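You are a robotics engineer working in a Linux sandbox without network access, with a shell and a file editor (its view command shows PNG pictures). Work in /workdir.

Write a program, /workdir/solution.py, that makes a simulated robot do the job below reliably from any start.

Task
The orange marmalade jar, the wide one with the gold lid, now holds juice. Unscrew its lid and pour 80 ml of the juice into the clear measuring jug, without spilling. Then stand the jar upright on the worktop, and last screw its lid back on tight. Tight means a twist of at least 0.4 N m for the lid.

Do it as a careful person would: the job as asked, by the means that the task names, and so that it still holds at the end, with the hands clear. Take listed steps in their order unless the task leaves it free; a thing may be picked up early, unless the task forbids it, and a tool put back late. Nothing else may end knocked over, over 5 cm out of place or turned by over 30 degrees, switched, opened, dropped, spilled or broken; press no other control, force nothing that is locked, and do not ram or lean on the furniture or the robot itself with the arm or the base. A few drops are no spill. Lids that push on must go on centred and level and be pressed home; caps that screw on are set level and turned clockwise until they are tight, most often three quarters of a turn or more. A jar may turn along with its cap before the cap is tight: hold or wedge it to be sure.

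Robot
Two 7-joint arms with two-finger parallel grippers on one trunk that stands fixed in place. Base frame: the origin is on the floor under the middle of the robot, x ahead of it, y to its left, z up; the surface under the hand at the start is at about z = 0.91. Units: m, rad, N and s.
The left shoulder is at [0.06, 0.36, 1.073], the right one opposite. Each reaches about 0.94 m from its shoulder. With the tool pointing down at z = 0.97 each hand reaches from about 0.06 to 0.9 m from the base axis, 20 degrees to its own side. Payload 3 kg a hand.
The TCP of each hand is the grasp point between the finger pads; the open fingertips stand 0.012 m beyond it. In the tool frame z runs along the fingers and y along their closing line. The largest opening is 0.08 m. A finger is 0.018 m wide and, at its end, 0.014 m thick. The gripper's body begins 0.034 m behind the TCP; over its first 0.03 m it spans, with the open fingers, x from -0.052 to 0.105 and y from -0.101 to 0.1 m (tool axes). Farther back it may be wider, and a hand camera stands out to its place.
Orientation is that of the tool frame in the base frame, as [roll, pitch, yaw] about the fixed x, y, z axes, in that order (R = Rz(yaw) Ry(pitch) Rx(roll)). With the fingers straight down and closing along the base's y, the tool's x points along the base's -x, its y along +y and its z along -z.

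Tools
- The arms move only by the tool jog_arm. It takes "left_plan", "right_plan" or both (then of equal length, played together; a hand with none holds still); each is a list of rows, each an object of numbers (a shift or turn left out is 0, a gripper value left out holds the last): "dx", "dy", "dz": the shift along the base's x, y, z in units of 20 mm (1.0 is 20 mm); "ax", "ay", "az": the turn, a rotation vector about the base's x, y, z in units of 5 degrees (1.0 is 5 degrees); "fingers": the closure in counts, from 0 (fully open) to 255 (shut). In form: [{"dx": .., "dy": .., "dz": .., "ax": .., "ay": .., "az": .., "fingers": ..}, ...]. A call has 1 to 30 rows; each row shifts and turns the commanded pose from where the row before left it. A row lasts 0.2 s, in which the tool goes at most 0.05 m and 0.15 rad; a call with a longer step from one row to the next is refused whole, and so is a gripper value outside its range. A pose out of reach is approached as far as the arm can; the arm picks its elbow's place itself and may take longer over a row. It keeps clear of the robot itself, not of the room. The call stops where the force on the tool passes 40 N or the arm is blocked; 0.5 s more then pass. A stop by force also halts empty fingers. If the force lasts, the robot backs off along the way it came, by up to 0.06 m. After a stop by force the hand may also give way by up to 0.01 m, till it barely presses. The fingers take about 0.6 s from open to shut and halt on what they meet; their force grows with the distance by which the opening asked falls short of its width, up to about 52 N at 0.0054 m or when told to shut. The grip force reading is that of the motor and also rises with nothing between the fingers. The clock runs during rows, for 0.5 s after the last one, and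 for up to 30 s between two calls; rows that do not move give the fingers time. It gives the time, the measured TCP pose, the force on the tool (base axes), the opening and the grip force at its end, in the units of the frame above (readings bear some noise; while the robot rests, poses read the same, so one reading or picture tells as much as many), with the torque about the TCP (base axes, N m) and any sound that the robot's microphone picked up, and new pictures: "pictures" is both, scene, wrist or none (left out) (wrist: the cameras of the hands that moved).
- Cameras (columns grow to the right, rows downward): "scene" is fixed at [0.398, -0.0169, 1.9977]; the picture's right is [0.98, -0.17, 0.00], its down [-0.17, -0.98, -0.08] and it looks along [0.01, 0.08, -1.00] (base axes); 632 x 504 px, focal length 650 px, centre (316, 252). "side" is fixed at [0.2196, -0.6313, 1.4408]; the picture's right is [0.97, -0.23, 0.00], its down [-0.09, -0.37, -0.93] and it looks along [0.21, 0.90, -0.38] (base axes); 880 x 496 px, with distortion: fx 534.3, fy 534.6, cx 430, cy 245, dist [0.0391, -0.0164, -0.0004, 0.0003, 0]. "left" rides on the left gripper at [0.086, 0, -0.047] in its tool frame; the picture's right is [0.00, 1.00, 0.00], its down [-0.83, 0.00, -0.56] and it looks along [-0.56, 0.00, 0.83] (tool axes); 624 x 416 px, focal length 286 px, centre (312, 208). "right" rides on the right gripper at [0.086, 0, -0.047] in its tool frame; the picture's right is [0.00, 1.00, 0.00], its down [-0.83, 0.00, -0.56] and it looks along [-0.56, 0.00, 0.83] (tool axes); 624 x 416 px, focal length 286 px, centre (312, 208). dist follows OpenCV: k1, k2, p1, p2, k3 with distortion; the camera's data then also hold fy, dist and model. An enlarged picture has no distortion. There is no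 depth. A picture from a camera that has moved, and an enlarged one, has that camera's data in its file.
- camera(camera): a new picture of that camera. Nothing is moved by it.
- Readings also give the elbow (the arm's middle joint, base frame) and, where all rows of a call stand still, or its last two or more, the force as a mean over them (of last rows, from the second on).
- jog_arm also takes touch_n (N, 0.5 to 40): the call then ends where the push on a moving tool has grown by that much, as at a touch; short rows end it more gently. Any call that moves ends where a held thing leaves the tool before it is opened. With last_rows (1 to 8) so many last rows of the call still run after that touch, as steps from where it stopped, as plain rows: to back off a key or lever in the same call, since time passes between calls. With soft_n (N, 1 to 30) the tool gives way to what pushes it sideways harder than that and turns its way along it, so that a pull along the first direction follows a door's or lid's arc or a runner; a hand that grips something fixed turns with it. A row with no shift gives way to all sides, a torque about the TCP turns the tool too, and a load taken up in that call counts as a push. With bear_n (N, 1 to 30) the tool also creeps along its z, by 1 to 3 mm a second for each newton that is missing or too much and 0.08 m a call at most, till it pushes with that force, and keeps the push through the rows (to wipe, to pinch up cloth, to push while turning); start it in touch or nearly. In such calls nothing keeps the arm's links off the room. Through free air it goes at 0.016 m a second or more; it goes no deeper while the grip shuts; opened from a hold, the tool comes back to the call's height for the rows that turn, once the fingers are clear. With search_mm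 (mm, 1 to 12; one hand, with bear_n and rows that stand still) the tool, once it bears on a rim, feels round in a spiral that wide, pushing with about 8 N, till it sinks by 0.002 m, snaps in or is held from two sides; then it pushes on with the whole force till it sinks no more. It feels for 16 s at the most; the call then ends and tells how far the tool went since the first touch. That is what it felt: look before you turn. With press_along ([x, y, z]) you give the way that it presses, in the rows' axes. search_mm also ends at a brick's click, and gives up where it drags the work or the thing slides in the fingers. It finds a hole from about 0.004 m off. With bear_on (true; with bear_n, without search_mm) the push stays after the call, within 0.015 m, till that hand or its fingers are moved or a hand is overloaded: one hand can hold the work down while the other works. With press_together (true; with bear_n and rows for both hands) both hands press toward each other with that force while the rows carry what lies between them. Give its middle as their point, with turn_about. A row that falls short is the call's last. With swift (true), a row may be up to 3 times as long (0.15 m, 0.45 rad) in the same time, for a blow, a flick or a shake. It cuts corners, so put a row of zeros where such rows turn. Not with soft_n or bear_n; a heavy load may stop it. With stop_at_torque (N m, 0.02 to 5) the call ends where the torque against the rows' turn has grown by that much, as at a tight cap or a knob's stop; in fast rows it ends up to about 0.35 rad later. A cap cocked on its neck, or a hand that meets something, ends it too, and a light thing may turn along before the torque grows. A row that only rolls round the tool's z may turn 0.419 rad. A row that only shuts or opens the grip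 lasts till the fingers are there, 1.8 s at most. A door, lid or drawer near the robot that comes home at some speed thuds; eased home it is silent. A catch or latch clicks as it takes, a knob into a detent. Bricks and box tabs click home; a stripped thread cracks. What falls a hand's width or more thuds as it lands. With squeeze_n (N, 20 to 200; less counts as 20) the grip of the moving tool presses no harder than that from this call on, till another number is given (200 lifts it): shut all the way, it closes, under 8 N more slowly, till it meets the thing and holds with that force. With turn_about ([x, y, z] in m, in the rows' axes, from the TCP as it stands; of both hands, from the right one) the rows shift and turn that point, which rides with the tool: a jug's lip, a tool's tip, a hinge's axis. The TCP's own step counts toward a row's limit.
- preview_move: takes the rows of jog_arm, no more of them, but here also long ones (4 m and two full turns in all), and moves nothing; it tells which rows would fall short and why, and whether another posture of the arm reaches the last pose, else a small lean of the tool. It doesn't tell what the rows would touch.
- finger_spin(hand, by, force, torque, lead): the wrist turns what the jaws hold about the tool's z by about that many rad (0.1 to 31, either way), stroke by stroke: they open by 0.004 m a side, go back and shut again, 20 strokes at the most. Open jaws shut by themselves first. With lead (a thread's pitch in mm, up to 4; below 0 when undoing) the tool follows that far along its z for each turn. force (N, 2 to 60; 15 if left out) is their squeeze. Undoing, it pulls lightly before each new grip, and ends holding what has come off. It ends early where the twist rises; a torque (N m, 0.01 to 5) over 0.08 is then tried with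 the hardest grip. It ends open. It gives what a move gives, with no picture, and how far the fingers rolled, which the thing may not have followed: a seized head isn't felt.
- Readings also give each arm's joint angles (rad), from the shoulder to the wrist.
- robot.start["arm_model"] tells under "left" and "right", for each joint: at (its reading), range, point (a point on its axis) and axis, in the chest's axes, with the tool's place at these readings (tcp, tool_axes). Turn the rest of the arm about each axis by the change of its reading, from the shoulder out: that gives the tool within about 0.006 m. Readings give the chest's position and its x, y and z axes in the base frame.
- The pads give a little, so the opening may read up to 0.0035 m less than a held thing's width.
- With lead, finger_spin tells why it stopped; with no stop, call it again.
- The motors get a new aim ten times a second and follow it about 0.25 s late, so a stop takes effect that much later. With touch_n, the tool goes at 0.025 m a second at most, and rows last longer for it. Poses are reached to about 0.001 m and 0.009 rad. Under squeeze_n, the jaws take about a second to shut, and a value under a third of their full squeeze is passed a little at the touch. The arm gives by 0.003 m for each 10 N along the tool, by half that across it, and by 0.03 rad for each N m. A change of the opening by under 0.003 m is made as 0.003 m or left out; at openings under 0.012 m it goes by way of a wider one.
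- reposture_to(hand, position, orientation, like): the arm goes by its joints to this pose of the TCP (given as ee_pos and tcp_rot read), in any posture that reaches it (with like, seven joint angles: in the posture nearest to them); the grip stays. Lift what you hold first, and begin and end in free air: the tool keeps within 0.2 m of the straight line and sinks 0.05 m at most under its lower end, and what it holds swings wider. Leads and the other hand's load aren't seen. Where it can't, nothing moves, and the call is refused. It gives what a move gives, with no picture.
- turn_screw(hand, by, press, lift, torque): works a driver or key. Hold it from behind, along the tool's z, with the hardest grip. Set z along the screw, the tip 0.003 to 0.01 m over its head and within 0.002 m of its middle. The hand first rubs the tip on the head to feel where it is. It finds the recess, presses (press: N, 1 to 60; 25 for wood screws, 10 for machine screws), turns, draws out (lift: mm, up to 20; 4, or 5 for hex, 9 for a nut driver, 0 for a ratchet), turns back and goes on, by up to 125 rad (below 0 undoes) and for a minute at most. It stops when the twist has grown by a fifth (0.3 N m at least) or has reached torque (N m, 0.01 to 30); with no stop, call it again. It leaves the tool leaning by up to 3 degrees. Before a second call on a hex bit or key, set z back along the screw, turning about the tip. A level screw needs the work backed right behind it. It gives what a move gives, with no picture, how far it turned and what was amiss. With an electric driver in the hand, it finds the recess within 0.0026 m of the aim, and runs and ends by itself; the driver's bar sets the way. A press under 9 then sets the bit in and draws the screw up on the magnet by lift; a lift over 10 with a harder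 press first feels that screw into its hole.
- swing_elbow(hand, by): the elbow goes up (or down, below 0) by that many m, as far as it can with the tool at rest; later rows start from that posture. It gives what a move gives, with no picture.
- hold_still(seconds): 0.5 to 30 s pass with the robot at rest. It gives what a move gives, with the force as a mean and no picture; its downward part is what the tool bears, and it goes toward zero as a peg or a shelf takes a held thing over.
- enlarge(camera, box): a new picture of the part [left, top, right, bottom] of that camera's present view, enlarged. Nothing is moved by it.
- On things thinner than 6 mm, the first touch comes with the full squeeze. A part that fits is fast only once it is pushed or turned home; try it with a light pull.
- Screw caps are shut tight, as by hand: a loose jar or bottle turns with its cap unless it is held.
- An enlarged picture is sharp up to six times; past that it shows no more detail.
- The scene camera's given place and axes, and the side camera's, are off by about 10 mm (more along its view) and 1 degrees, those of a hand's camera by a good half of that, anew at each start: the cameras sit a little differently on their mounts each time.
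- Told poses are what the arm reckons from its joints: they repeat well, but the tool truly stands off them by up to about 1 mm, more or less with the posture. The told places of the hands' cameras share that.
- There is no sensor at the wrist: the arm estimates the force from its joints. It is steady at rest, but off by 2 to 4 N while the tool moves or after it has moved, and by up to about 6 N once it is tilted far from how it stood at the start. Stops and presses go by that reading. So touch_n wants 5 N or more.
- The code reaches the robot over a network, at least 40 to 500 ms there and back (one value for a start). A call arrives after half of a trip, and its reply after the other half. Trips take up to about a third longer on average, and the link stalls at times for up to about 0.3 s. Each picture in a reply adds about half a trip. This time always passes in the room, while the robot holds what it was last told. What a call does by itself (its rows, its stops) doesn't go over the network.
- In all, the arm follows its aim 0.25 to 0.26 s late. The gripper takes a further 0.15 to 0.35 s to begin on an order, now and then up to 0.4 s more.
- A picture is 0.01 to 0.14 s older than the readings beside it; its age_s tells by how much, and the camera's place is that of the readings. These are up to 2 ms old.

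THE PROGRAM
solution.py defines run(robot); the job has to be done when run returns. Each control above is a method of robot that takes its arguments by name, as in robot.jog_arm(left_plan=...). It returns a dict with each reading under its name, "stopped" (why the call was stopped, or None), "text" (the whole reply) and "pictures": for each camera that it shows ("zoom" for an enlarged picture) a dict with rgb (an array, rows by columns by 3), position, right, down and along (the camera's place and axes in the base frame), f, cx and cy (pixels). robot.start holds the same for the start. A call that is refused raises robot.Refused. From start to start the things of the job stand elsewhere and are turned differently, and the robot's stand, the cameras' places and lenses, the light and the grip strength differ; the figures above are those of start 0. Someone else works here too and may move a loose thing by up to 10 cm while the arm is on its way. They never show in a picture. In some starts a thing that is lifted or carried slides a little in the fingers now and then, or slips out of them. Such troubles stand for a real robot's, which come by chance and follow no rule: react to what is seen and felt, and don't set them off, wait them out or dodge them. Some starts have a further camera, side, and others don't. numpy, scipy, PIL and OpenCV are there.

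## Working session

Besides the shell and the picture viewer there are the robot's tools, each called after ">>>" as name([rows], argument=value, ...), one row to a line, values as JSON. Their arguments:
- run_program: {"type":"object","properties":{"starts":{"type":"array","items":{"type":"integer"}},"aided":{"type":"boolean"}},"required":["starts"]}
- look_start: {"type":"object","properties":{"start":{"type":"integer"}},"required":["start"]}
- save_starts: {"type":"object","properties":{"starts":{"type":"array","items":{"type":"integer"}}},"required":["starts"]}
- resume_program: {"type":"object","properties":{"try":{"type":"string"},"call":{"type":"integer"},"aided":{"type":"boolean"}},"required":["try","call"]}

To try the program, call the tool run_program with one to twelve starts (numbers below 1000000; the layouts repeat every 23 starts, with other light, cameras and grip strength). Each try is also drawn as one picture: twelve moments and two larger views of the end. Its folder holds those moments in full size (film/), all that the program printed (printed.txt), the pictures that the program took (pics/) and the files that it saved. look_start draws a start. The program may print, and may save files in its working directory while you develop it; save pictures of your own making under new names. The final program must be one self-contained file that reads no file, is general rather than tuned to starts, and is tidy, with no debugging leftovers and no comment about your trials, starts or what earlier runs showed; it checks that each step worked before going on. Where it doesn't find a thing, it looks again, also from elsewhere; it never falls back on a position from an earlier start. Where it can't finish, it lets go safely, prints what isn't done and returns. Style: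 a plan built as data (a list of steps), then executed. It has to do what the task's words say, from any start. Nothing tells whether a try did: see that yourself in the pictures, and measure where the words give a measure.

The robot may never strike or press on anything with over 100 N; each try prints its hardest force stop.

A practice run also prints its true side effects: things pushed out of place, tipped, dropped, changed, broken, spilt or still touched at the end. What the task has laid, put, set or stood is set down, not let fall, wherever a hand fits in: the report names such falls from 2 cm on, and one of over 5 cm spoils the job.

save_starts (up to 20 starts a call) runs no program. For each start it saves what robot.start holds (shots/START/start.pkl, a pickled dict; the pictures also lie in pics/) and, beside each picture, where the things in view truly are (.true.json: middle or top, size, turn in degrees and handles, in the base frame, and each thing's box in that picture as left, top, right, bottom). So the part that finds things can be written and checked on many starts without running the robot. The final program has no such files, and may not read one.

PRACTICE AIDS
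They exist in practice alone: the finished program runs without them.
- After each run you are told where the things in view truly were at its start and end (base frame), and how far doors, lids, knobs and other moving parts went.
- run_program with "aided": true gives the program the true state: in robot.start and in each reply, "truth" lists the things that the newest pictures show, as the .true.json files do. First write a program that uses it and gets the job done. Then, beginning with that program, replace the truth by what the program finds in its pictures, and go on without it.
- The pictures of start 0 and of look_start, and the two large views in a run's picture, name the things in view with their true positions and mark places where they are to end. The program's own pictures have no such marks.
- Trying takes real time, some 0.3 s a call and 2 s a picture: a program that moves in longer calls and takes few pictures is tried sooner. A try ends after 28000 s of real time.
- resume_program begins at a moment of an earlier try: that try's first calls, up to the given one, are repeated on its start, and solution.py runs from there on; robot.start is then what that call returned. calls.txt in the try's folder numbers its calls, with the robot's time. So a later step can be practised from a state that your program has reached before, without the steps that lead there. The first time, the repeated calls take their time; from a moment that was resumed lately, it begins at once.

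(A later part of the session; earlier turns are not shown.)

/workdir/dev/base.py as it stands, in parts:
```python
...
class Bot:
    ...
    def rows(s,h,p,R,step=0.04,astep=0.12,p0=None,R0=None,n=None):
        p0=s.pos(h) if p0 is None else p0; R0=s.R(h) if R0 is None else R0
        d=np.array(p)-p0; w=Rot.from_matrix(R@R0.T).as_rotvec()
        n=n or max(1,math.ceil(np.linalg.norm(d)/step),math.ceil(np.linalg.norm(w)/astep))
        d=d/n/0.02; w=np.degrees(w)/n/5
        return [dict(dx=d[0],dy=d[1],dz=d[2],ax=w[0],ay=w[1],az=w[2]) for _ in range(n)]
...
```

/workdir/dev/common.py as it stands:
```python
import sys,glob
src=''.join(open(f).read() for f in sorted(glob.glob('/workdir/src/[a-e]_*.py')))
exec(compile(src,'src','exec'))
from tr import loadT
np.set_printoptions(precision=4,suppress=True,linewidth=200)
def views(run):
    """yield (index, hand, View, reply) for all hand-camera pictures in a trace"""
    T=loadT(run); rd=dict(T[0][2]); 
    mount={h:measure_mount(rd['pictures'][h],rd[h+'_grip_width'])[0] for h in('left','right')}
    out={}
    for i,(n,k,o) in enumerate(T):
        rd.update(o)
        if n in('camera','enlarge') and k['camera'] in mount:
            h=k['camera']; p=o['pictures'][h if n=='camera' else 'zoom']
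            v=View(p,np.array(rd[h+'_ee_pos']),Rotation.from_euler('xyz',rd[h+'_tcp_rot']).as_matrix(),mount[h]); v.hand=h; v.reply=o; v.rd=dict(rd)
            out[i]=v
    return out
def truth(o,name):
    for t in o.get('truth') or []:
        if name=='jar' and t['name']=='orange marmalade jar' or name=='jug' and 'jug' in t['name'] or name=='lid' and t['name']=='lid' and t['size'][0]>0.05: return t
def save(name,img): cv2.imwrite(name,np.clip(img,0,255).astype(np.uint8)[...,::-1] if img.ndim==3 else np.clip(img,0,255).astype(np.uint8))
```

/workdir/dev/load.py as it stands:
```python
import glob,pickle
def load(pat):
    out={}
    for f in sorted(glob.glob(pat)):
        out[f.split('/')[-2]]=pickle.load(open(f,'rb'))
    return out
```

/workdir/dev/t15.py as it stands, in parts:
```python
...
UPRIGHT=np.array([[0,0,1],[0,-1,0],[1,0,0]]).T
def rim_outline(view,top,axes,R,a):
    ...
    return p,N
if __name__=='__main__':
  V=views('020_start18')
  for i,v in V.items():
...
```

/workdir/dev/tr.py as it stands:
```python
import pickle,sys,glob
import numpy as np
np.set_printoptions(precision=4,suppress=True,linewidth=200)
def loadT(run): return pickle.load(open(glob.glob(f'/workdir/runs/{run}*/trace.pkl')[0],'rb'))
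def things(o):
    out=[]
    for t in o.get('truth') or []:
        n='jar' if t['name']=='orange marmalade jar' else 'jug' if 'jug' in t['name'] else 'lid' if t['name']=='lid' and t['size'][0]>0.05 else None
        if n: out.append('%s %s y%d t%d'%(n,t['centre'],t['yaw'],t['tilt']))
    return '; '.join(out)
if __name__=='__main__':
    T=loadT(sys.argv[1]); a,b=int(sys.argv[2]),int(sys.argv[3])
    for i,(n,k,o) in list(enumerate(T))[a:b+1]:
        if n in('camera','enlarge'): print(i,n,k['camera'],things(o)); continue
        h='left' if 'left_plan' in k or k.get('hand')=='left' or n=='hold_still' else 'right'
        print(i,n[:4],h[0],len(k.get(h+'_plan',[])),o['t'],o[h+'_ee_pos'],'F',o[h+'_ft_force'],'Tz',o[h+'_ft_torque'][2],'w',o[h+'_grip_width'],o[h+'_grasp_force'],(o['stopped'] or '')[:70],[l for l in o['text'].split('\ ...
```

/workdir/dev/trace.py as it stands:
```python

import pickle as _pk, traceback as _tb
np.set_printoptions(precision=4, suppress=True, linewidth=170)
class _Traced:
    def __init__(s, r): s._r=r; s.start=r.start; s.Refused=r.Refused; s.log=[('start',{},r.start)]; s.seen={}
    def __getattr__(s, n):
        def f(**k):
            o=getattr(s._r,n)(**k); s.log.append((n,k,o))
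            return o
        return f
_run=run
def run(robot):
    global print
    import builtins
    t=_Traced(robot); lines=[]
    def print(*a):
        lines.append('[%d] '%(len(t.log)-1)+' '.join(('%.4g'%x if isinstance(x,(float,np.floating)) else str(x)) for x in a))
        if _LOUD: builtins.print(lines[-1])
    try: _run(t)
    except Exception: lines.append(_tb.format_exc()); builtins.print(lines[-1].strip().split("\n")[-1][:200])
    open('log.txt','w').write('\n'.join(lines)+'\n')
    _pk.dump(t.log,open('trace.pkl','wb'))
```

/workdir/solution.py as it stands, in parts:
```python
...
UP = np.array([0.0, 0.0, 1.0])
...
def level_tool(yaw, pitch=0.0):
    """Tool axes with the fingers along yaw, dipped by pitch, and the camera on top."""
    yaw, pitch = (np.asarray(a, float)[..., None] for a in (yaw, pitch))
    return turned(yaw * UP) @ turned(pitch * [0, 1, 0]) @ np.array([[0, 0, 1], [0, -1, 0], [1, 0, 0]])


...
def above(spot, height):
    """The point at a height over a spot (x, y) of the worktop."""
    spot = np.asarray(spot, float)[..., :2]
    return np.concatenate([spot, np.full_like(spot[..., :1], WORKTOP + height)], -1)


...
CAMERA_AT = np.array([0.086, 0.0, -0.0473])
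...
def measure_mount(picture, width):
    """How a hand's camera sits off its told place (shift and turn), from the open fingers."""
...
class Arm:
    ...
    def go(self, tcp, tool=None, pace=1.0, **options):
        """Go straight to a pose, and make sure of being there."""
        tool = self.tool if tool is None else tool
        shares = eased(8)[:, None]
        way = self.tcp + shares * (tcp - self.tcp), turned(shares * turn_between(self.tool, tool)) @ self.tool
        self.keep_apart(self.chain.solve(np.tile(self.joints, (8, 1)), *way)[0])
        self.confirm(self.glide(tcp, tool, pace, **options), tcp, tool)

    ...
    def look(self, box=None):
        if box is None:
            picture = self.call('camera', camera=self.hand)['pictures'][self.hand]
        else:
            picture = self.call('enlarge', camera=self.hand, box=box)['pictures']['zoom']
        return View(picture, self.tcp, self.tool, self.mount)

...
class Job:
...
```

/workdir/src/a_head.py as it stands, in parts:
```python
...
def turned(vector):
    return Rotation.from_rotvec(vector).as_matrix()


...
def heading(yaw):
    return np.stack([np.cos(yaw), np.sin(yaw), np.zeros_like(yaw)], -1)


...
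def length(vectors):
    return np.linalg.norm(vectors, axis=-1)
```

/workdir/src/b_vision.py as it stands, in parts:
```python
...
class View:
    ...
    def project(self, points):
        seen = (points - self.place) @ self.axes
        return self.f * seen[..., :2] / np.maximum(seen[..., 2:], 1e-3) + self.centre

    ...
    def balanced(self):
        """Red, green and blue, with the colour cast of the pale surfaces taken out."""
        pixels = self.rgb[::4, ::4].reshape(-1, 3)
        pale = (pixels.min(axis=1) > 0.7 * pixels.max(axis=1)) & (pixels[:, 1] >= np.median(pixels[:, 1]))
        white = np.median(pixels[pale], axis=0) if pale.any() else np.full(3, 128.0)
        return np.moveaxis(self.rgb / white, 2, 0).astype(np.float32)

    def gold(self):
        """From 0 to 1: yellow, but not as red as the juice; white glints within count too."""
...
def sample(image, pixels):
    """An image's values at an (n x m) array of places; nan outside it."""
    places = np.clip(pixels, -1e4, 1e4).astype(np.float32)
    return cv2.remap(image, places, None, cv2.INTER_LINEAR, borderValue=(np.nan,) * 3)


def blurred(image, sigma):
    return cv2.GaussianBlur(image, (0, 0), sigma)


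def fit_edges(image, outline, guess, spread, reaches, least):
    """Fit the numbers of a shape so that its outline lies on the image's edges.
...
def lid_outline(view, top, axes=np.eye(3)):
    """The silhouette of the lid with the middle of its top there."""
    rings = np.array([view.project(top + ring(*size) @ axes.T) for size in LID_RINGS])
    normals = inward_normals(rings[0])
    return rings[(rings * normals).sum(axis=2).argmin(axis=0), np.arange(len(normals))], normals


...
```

View /tmp/m.png

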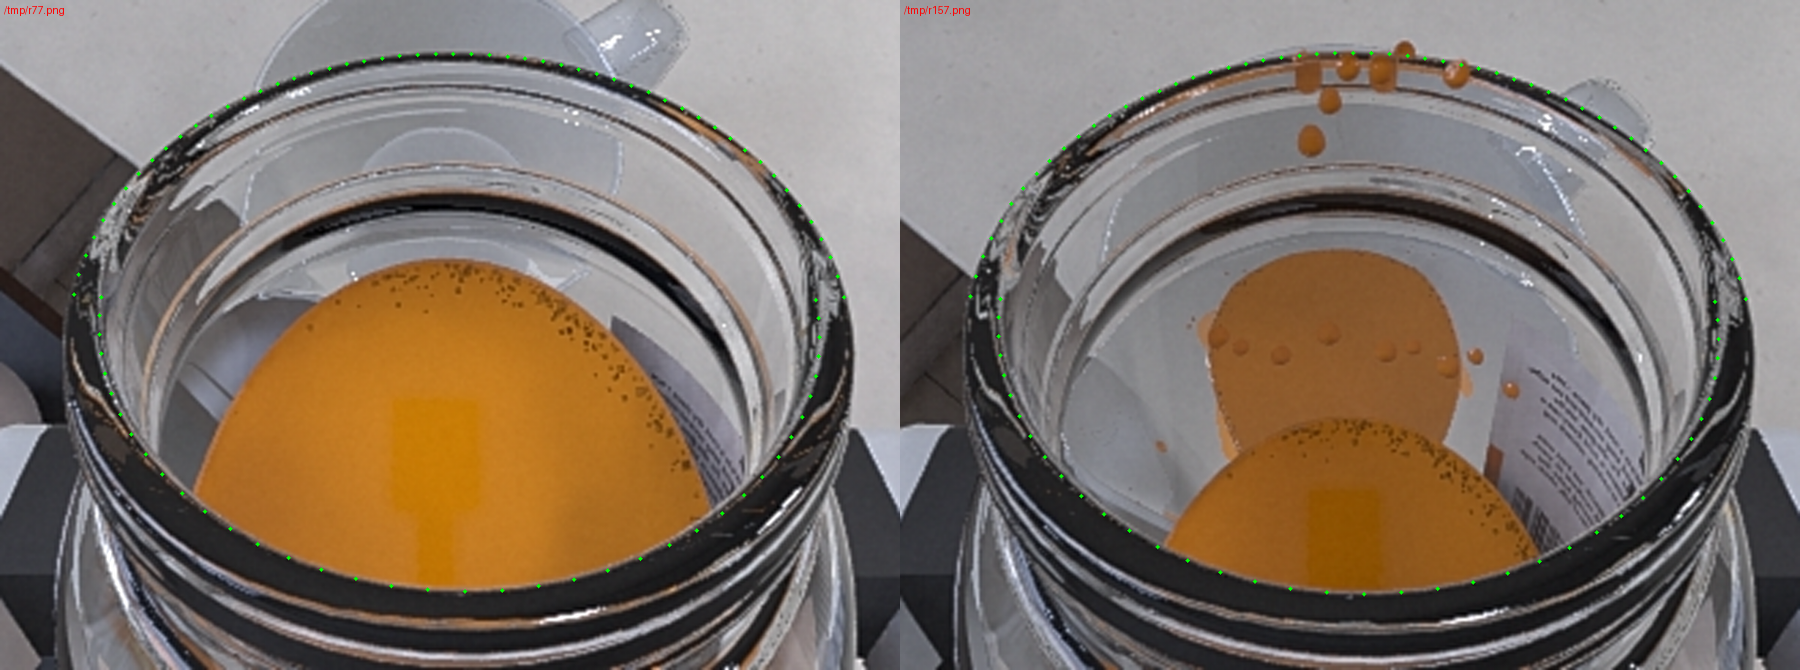

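```bash
cd /workdir/dev; cat > t16.py <<'EOF'
from common import *
from load import load
def rep(tag,v,t):
    top=np.array(t['centre'])+[0,0,0.007]
    if length(top-v.place)>0.19: return
    x,sh=fit_edges(v.gold(),lambda p:lid_outline(v,p),top,np.full(3,.01),(12,6,3,2),0.06)
    if sh>0.6: print(tag,'dist %.3f'%length(top-v.place),'err in tool axes',np.round(1000*(x-top)@v.tool,1),'%.2f'%sh)
for run in ('015','020_start5','020_start11','020_start18'):
    for i,v in views(run).items():
        t=truth(v.reply,'lid')
        if t and i<60 and v.f<300: rep(f'{run} {i} {v.hand}',v,t)
print(t)
EOF
python3 t16.py
```

```text
015 13 right dist 0.115 err in tool axes [ 0.2  0.2 -0.6] 0.94
015 23 right dist 0.123 err in tool axes [ 0.1 -0.  -0.9] 0.96
015 30 left dist 0.153 err in tool axes [2.5 0.3 0.4] 0.90
015 32 left dist 0.122 err in tool axes [0.5 0.1 1.6] 0.83
015 36 left dist 0.071 err in tool axes [0.7 0.6 1.4] 0.78
015 41 right dist 0.115 err in tool axes [-0.4 -0.  -0.3] 0.86
015 45 right dist 0.093 err in tool axes [-0.4 -0.3  0.5] 0.62
020_start5 13 right dist 0.115 err in tool axes [ 0.4  0.  -0.5] 0.97
020_start5 23 right dist 0.123 err in tool axes [ 0.  -0.4 -1. ] 0.94
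020_start5 30 left dist 0.153 err in tool axes [2.4 0.3 0.3] 0.94
020_start5 32 left dist 0.122 err in tool axes [0.3 0.2 1.2] 0.90
020_start5 36 left dist 0.069 err in tool axes [ 1.  -0.4  1.2] 0.81
020_start5 41 right dist 0.115 err in tool axes [-0.4 -0.3  0.1] 0.96
020_start5 45 right dist 0.093 err in tool axes [-1.9 -0.5  2.3] 0.62
020_start11 13 right dist 0.126 err in tool axes [ 0.3 -0.   0.5] 0.89
020_start11 23 right dist 0.135 err in tool axes [-0.4 -0.3  0.6] 0.92
020_start11 30 left dist 0.151 err in tool axes [1.7 0.  1.8] 0.94
020_start11 32 left dist 0.118 err in tool axes [ 0.5 -0.2  2.9] 0.88
020_start11 36 left dist 0.067 err in tool axes [ 0.9 -0.4  2.4] 0.75
020_start11 41 right dist 0.127 err in tool axes [ 0.1 -0.3  0.6] 0.93
020_start11 45 right dist 0.103 err in tool axes [-0.3 -0.1  1.5] 0.64
020_start18 13 right dist 0.125 err in tool axes [0.2 0.1 0.2] 0.93
020_start18 23 right dist 0.133 err in tool axes [ 0.3 -0.5 -0.1] 0.96
020_start18 30 left dist 0.139 err in tool axes [1.2 0.1 1.9] 0.93
020_start18 32 left dist 0.106 err in tool axes [0.1 0.3 3. ] 0.85
020_start18 41 right dist 0.125 err in tool axes [ 0.1 -0.4  0.5] 0.93
020_start18 45 right dist 0.103 err in tool axes [-0.   0.4  1.2] 0.67
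020_start18 56 right dist 0.102 err in tool axes [-0.3 -0.2  1.8] 0.71
{'name': 'lid', 'centre': [0.454, -0.199, 0.917], 'size': [0.061, 0.061, 0.014], 'yaw': 112.0, 'tilt': 0, 'foot_top_z': [0.91, 0.924]}
```

```bash
cd /workdir/dev; cat > t17.py <<'EOF'
from t15 import *
def rim(v):
    ax=v.tool@UPRIGHT
    def out(x): return rim_outline(v,v.tcp+ax@x[:3],ax@turned([0,x[3],0]),0.0262,0.001)
    x,sh=fit_edges(v.grey,out,[0.004,0,0.045,0],np.array([.003,.003,.003,.02]),np.array((8,5,4,3))*(1 if v.f<400 else 1.5),0.06)
    return x,v.tcp+ax@x[:3],ax@turned([0,x[3],0])
def orange(v):
    r,g,b=v.balanced(); return ((r-b)/(r+b+0.1)).astype(np.float32)
def edge(v,top,ax,depth,r,span=55):
    way=heading(np.radians(np.linspace(-span,span,45)))
    P=top+r*way@ax.T
    P=P-(((P-top)[:,2]+depth*ax[2,2])/ax[2,2])[:,None]*ax[:,2]
    p=v.project(P); N=np.gradient(p,axis=0)[:,::-1]*[1,-1]; N*=(np.sign(N[:,1])/length(N))[:,None]
    return p,N
def level(v,top,ax,r,span=45):
    o=blurred(orange(v),1); ds=np.arange(0.02,0.1,0.0005); k=v.f/286
    sc=[np.nan_to_num(sample(o,(p+3*k*N)[None])-sample(o,(p-3*k*N)[None])).clip(-.2,.3).mean() for p,N in (edge(v,top,ax,d,r,span) for d in ds)]
    d,sh=fit_edges(orange(v),lambda d:edge(v,top,ax,d[0],r,span),[ds[np.argmax(sc)]],np.array([.005]),(4,3),0.03)
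    return d[0],sh
if __name__=='__main__':
  V=views('020_start18')
  for i,v in V.items():
    t=np.degrees(-np.arcsin(v.tool[2,2]))
    if i<60 or v.hand!='left' or t>50: continue
    x,top,ax=rim(v); ax0=v.tool@UPRIGHT
    print(i,'%.1f'%t,'%.1f'%(v.f/286),np.round(1000*x,2),*['| %.2f %.2f'%(1000*d,sh) for d,sh in [level(v,top,a,r) for a in (ax,ax0) for r in (0.032,0.033,0.034)]])
EOF
python3 t17.py
```

```text
66 0.0 1.0 [ 4.32  0.01 44.77 27.15] | 57.20 1.00 | 58.57 1.00 | 59.95 1.00 | 59.15 1.00 | 60.58 1.00 | 62.00 1.00
67 0.0 1.6 [ 4.32  0.01 44.79 29.36] | 56.90 1.00 | 58.24 1.00 | 59.62 1.00 | 59.00 1.00 | 60.41 1.00 | 61.83 1.00
71 0.0 1.0 [ 4.35  0.03 44.77 27.72] | 57.26 1.00 | 58.64 1.00 | 60.00 1.00 | 59.28 1.00 | 60.70 1.00 | 62.12 1.00
72 0.0 1.6 [ 4.35  0.04 44.78 28.86] | 56.99 1.00 | 58.33 1.00 | 59.67 0.98 | 59.04 1.00 | 60.45 1.00 | 61.87 1.00
74 19.9 1.0 [ 4.36  0.06 44.76 26.28] | 57.08 1.00 | 58.64 1.00 | 60.15 0.98 | 58.33 0.98 | 59.89 1.00 | 61.47 1.00
75 19.9 1.6 [ 4.36  0.05 44.76 26.44] | 57.21 1.00 | 58.79 1.00 | 60.38 1.00 | 58.45 1.00 | 60.05 1.00 | 61.68 1.00
77 35.3 1.0 [ 4.44 -0.03 44.59 22.99] | 57.37 1.00 | 59.17 1.00 | 60.93 1.00 | 57.81 1.00 | 59.58 1.00 | 61.36 1.00
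78 35.3 1.6 [ 4.37  0.03 44.7  25.98] | 57.52 0.93 | 59.30 0.96 | 61.10 1.00 | 58.00 0.93 | 59.78 1.00 | 61.59 1.00
80 44.7 1.0 [ 4.42 -0.02 44.6  22.79] | 60.26 0.31 | 61.73 0.49 | 63.62 0.62 | 60.27 0.31 | 61.87 0.51 | 63.50 0.62
81 44.7 1.6 [ 4.44 -0.   44.59 23.34] | 60.85 0.31 | 62.78 0.31 | 64.50 0.36 | 60.72 0.31 | 62.57 0.36 | 64.47 0.36
88 45.2 1.0 [ 4.39  0.   44.62 24.26] | 61.17 0.44 | 62.47 0.27 | 64.41 0.29 | 60.15 0.24 | 62.38 0.36 | 64.25 0.27
89 45.2 1.6 [ 4.35  0.03 44.69 25.57] | 61.54 0.31 | 63.45 0.31 | 65.37 0.33 | 61.34 0.31 | 63.21 0.33 | 65.07 0.36
92 30.0 1.0 [ 4.36  0.06 44.73 25.73] | 57.50 1.00 | 59.24 1.00 | 60.97 1.00 | 58.28 1.00 | 60.03 1.00 | 61.78 1.00
93 30.0 1.6 [ 4.36  0.05 44.75 26.12] | 57.30 1.00 | 59.03 1.00 | 60.74 1.00 | 58.06 1.00 | 59.81 1.00 | 61.56 1.00
101 45.4 1.0 [ 4.44 -0.   44.56 19.24] | 60.38 0.58 | 62.45 0.60 | 64.60 0.64 | 60.35 0.60 | 62.40 0.62 | 64.52 0.67
102 45.4 1.6 [ 4.38  0.05 44.68 21.67] | 61.19 0.22 | 62.23 0.51 | 64.27 0.51 | 59.89 0.47 | 62.02 0.49 | 64.17 0.53
105 29.9 1.0 [ 4.34  0.07 44.75 23.76] | 59.94 1.00 | 61.72 1.00 | 63.48 1.00 | 60.76 1.00 | 62.54 1.00 | 64.33 1.00
106 29.9 1.6 [ 4.34  0.06 44.77 23.94] | 59.73 1.00 | 61.49 1.00 | 63.23 1.00 | 60.55 1.00 | 62.31 1.00 | 64.06 1.00
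114 45.1 1.0 [ 4.42  0.01 44.58 19.56] | 67.75 0.76 | 69.94 0.80 | 72.12 0.89 | 67.84 0.76 | 70.06 0.87 | 72.27 0.98
115 45.1 1.6 [ 4.35  0.01 44.67 23.13] | 67.50 0.67 | 69.64 0.71 | 71.87 0.67 | 67.60 0.69 | 69.76 0.67 | 72.00 0.67
118 30.1 1.0 [ 4.33  0.05 44.73 23.76] | 68.03 0.96 | 69.78 0.98 | 71.67 0.96 | 69.19 0.93 | 71.00 0.98 | 72.80 0.98
119 30.1 1.6 [ 4.33  0.07 44.75 23.53] | 68.32 0.62 | 70.10 0.64 | 71.86 0.73 | 69.42 0.67 | 71.29 0.67 | 73.08 0.80
127 45.0 1.0 [ 4.44 -0.   44.52 17.93] | 77.47 0.82 | 79.75 0.91 | 82.02 0.96 | 77.84 0.84 | 80.13 0.93 | 82.41 0.93
128 45.0 1.6 [ 4.41 -0.01 44.6  19.22] | 77.30 0.78 | 79.57 0.82 | 81.85 0.82 | 77.69 0.78 | 79.96 0.82 | 82.25 0.82
131 30.0 1.0 [ 4.33  0.04 44.71 21.9 ] | 76.85 0.98 | 78.81 1.00 | 80.84 1.00 | 78.30 0.96 | 80.30 0.98 | 82.31 1.00
132 30.0 1.6 [ 4.33  0.07 44.75 21.79] | 77.21 0.71 | 79.13 0.78 | 81.01 0.80 | 78.68 0.64 | 80.65 0.76 | 82.55 0.82
140 45.5 1.0 [ 4.38  0.02 44.56 18.49] | 82.83 1.00 | 85.16 1.00 | 87.48 1.00 | 83.33 1.00 | 85.68 1.00 | 88.01 1.00
141 45.5 1.6 [ 4.31  0.02 44.67 22.26] | 82.58 0.98 | 84.90 1.00 | 87.23 1.00 | 83.18 0.96 | 85.51 1.00 | 87.83 1.00
144 29.8 1.0 [ 4.29  0.06 44.74 23.12] | 80.82 0.98 | 82.86 0.98 | 84.89 0.93 | 82.55 0.98 | 84.61 0.98 | 86.70 0.98
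145 29.8 1.6 [ 4.28  0.07 44.76 22.83] | 81.11 0.82 | 83.05 0.82 | 85.05 0.87 | 82.87 0.73 | 84.83 0.87 | 86.81 0.87
153 45.1 1.0 [ 4.41 -0.03 44.52 15.99] | 91.83 1.00 | 94.25 1.00 | 96.67 1.00 | 92.60 1.00 | 95.00 1.00 | 97.44 1.00
154 45.1 1.6 [ 4.33  0.04 44.66 19.19] | 91.42 0.96 | 93.86 1.00 | 96.29 1.00 | 92.30 1.00 | 94.76 1.00 | 97.19 1.00
157 30.2 1.0 [ 4.29  0.06 44.72 21.69] | 87.61 1.00 | 89.78 1.00 | 91.91 1.00 | 89.50 0.98 | 91.71 1.00 | 93.91 1.00
158 30.2 1.6 [ 4.29  0.07 44.75 21.43] | 88.00 0.87 | 89.99 0.89 | 92.13 0.96 | 89.91 0.80 | 91.99 0.84 | 94.12 0.89
161 0.0 1.0 [ 4.29  0.06 44.75 23.21] | 85.74 1.00 | 87.50 1.00 | 89.27 1.00 | 89.09 1.00 | 90.90 1.00 | 92.67 1.00
162 0.0 1.6 [ 4.25  0.04 44.81 24.84] | 85.23 1.00 | 86.98 1.00 | 88.74 1.00 | 88.72 1.00 | 90.55 1.00 | 92.39 1.00
```

```bash
cd /workdir; cat > dev/x5.py <<'EOF'
import pickle
def low_view(yaw,pitch): return level_tool(yaw,pitch)@turned([0,0,math.pi])
def run(robot):
    T=pickle.load(open('/workdir/runs/020_start18/trace.pkl','rb')); st=dict(T[0][2])
    for n,k,o in T[1:]: st.update({a:b for a,b in o.items() if a!='pictures'})
    robot.start=st; job=Job(robot); job.calibrate=None; H,A=job.holder,job.opener
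    for a in (H,A): a.mount=measure_mount(st['pictures'][a.hand],0.0798)[0]
    jug=np.array([0.3377,0.164])
    H.go(H.tcp+[0.03,0.12,0.15],pace=0.5)
    for yaw in (90,70):
        yaw=math.radians(yaw); R=low_view(yaw,math.radians(50))
        tcp=above(jug,0.055)-0.22*heading(yaw)-R@CAMERA_AT
        A.go(tcp+0.15*UP,R); A.go(tcp,R); v=A.look()
        u,w=v.project(above(jug,0.03)); A.look([int(u-78),int(w-52),int(u+78),int(w+52)])
        A.go(tcp+0.05*UP,R); v=A.look()
        u,w=v.project(above(jug,0.03)); A.look([int(u-78),int(w-52),int(u+78),int(w+52)])
EOF
cat src/[a-e]_*.py dev/x5.py dev/trace.py > solution.py; echo "_LOUD=True" >> solution.py; tail -2 runs/020_start18/calls.txt
```

```text
161 259.0 s camera
162 259.2 s enlarge
```

>>> resume_program(try="020_start18", call=162, aided=true)

```text
start 18: the program ran to its end; ended at 278 s after 15 calls; force stops 0; side effects: jam jar is still touched; picture: runs/025_start18/film.png
truly, at the start (base frame, m): orange marmalade jar middle [0.329, -0.02, 0.961], turned -61.0 degrees; measuring jug middle [0.352, 0.158, 0.982], turned -23.0 degrees; main worktop top [0.74, 0.136, 0.91], turned 90.0 degrees; lid middle [0.329, -0.02, 1.009], turned -61.0 degrees; blender plug middle [0.63, 0.197, 0.978], turned 0.0 degrees
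truly, at the end (base frame, m): orange marmalade jar middle [0.347, 0.265, 1.268], turned -19.0 degrees; measuring jug middle [0.352, 0.158, 0.982], turned -23.0 degrees; main worktop top [0.74, 0.136, 0.91], turned 90.0 degrees; lid middle [0.454, -0.199, 0.917], turned 112.0 degrees; blender plug middle [0.63, 0.197, 0.978], turned 0.0 degrees; lid middle [0.615, -0.249, 1.004], turned 110.0 degrees; spice jar middle [0.615, -0.249, 0.96], turned 110.0 degrees
truly, parts that move: blender rotor turns from 0 (shut) to 360 (open) degrees: 0 at the start, 0 to 0 on the way, 0 at the end; front right burner knob turns from 0 (shut) to 245 (open) degrees: 230 at the start, 230 to 230 on the way, 230 at the end
```

```bash
cd /workdir/dev; ls ../runs/025_start18/pics | grep png | tr '\n' ' '; python3 - <<'EOF'
from common import *
T=loadT('025')
ims=[list(o['pictures'].values())[0]['rgb'][::-1,::-1] for n,k,o in T if n in('camera','enlarge')]
up=lambda i:cv2.resize(np.ascontiguousarray(i),None,fx=1.5,fy=1.5,interpolation=cv2.INTER_CUBIC)
save('/tmp/m.png',np.vstack([np.hstack([up(ims[0]),up(ims[1])]),np.hstack([up(ims[5]),up(ims[7])])]))
EOF
```

```text
195_zoom.png 199_right.png 200_zoom.png 202_right.png 203_zoom.png 207_right.png 208_zoom.png 210_right.png 211_zoom.png 
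```

View /tmp/m.png

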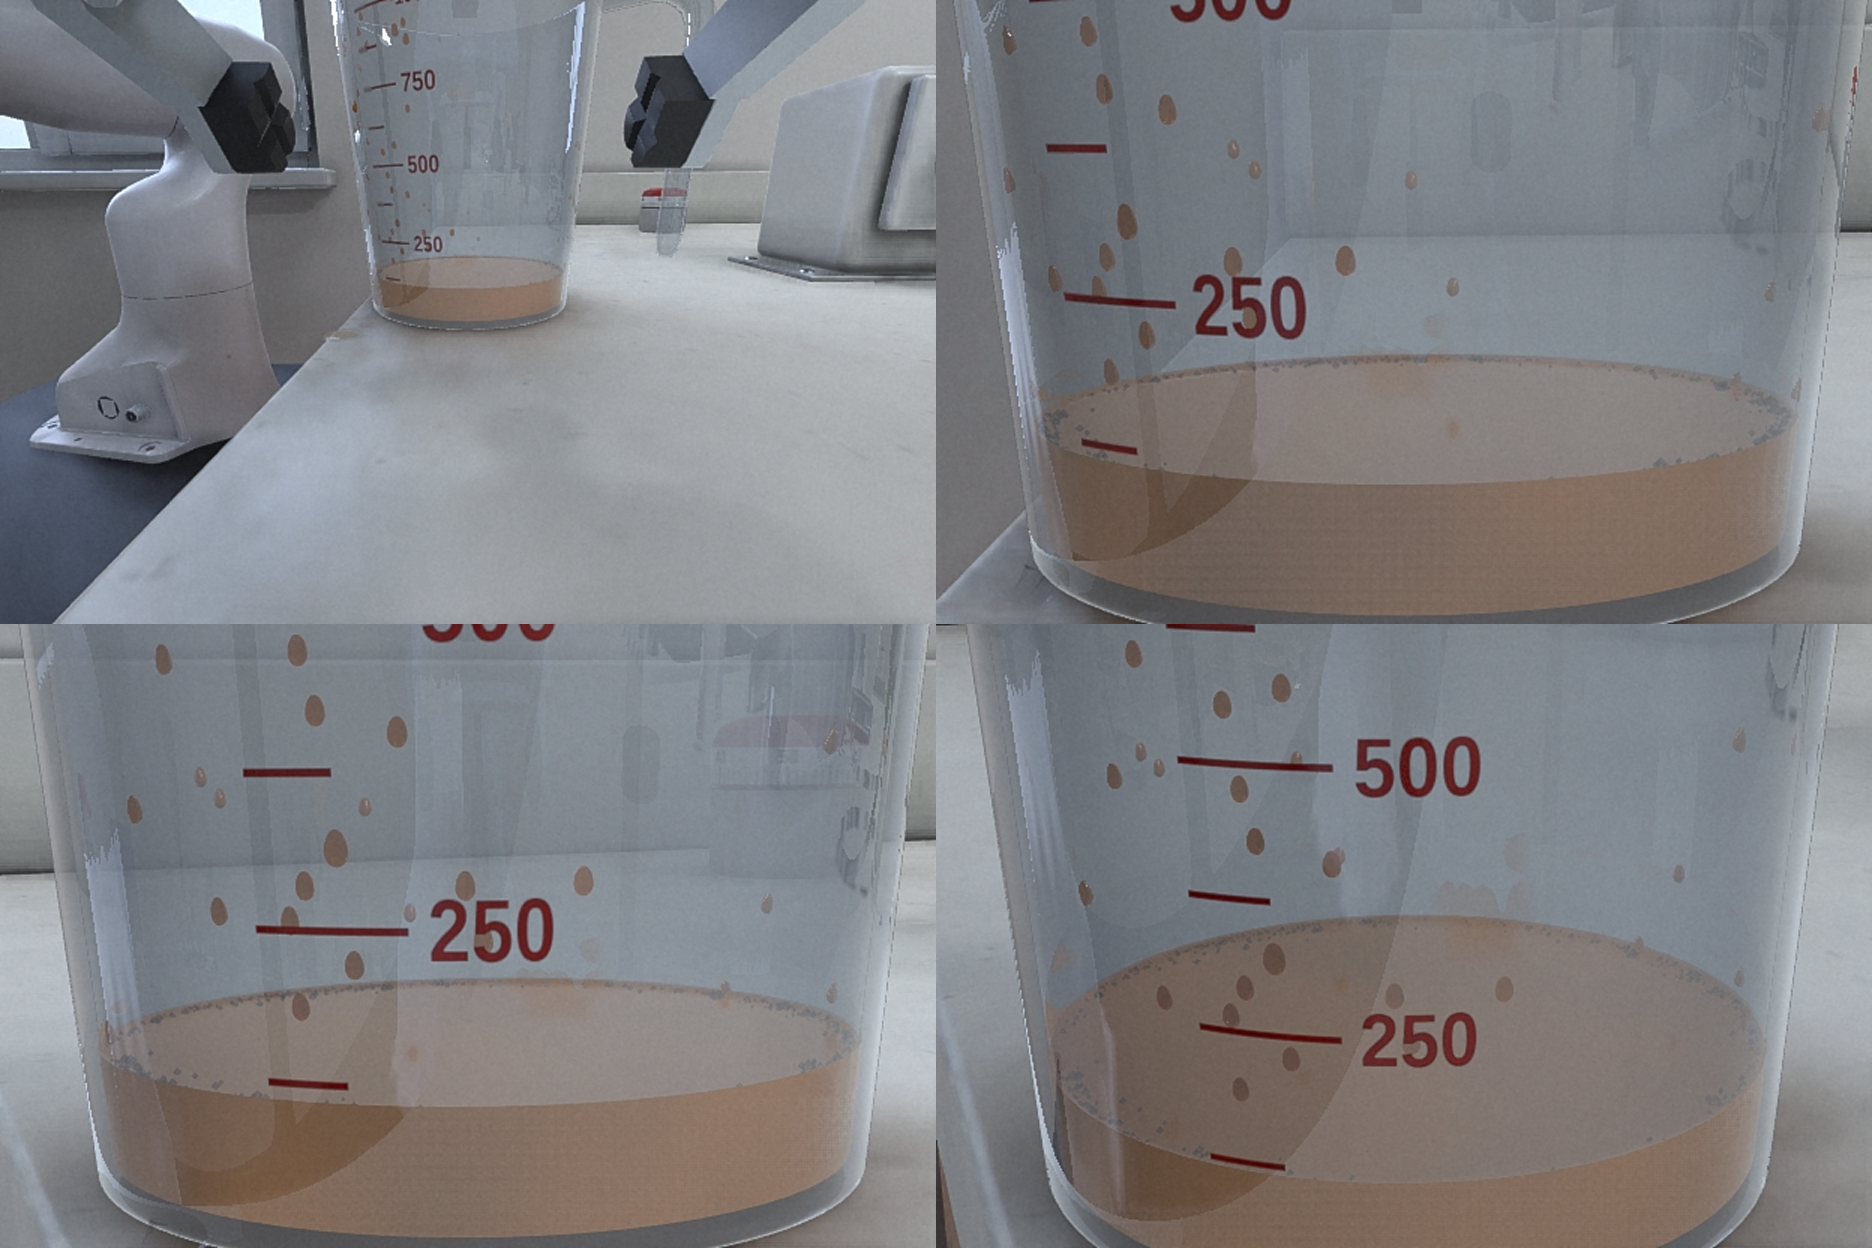

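```bash
cd /workdir/dev; cat > t18.py <<'EOF'
from t17 import *
def volume(drop,tilt,prof):
    """ml below a level plane that lies `drop` (vertical) under the rim's centre"""
    d=np.linspace(0,prof[0][-1],400); r=np.interp(d,*prof)
    x=np.clip((drop-d*math.cos(tilt))/max(math.sin(tilt),1e-6)/r,-1,1)
    return 1e6*np.trapezoid(r*r*(np.arccos(x)-x*np.sqrt(1-x*x)),d)
V=views('020_start18'); rows=[]
for i,v in V.items():
    t=-np.arcsin(v.tool[2,2])
    if i<60 or v.hand!='left' or t>0.9 or v.f>400: continue
    x,top,ax=rim(v); d,sh=level(v,top,v.tool@UPRIGHT,0.0338); rows.append((i,t,d,sh))
for Df in (0.096,0.097,0.098,0.099,0.1):
    prof=([0,0.013,0.026,Df-0.002,Df],[0.0252,0.0252,0.0338,0.0338,0.032])
    print(Df,*['%d:%.0f:%.1f'%(i,np.degrees(t),volume(d*math.cos(t),t,prof)) for i,t,d,sh in rows if sh>0.7])
for Df in (0.098,):
  for n,s in ((0.011,0.02),(0.013,0.026),(0.015,0.03)):
    for head in (0,0.001,0.002):
        prof=([0,n,s,Df-0.002,Df],[0.0252,0.0252,0.0338,0.0338,0.032])
        print(n,s,head,*['%.1f'%volume(0.0252*math.sin(t)-head-0.001*math.cos(t),t,prof) for t in np.radians([64.1,70,74.7,79.9,83.6,87.9])])
EOF
python3 t18.py
```

```text
0.096 66:0:122.7 71:0:122.7 74:20:124.7 77:35:125.2 92:30:123.7 105:30:114.6 114:45:87.8 118:30:84.2 127:45:57.3 131:30:51.2 140:45:43.5 144:30:37.4 153:45:23.9 157:30:19.7 161:0:13.0
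0.097 66:0:126.6 71:0:125.7 74:20:128.3 77:35:128.8 92:30:127.3 105:30:118.1 114:45:91.1 118:30:87.8 127:45:60.0 131:30:54.5 140:45:45.9 144:30:40.3 153:45:25.7 157:30:21.8 161:0:16.6
0.098 66:0:129.6 71:0:129.6 74:20:131.9 77:35:132.4 92:30:130.9 105:30:121.7 114:45:94.4 118:30:91.4 127:45:62.8 131:30:57.9 140:45:48.3 144:30:43.3 153:45:27.5 157:30:24.1 161:0:20.3
0.099 66:0:133.6 71:0:132.8 74:20:135.5 77:35:136.0 92:30:134.5 105:30:125.3 114:45:97.8 118:30:94.9 127:45:65.7 131:30:61.3 140:45:50.8 144:30:46.4 153:45:29.4 157:30:26.5 161:0:23.2
0.1 66:0:136.8 71:0:136.8 74:20:139.1 77:35:139.6 92:30:138.1 105:30:128.9 114:45:101.2 118:30:98.5 127:45:68.6 131:30:64.9 140:45:53.4 144:30:49.7 153:45:31.4 157:30:29.0 161:0:27.1
0.011 0.02 0 163.8 126.0 97.5 68.3 49.4 29.9
0.011 0.02 0.001 170.0 132.2 103.3 73.7 54.4 34.3
0.011 0.02 0.002 176.3 138.3 109.3 79.2 59.5 38.9
0.013 0.026 0 161.6 124.1 95.7 66.7 48.0 28.6
0.013 0.026 0.001 167.8 130.1 101.5 72.0 52.8 32.9
0.013 0.026 0.002 174.0 136.2 107.3 77.4 57.9 37.3
0.015 0.03 0 160.0 122.6 94.4 65.5 46.9 27.7
0.015 0.03 0.001 166.1 128.6 100.0 70.7 51.7 31.8
0.015 0.03 0.002 172.2 134.6 105.8 76.1 56.6 36.2
```

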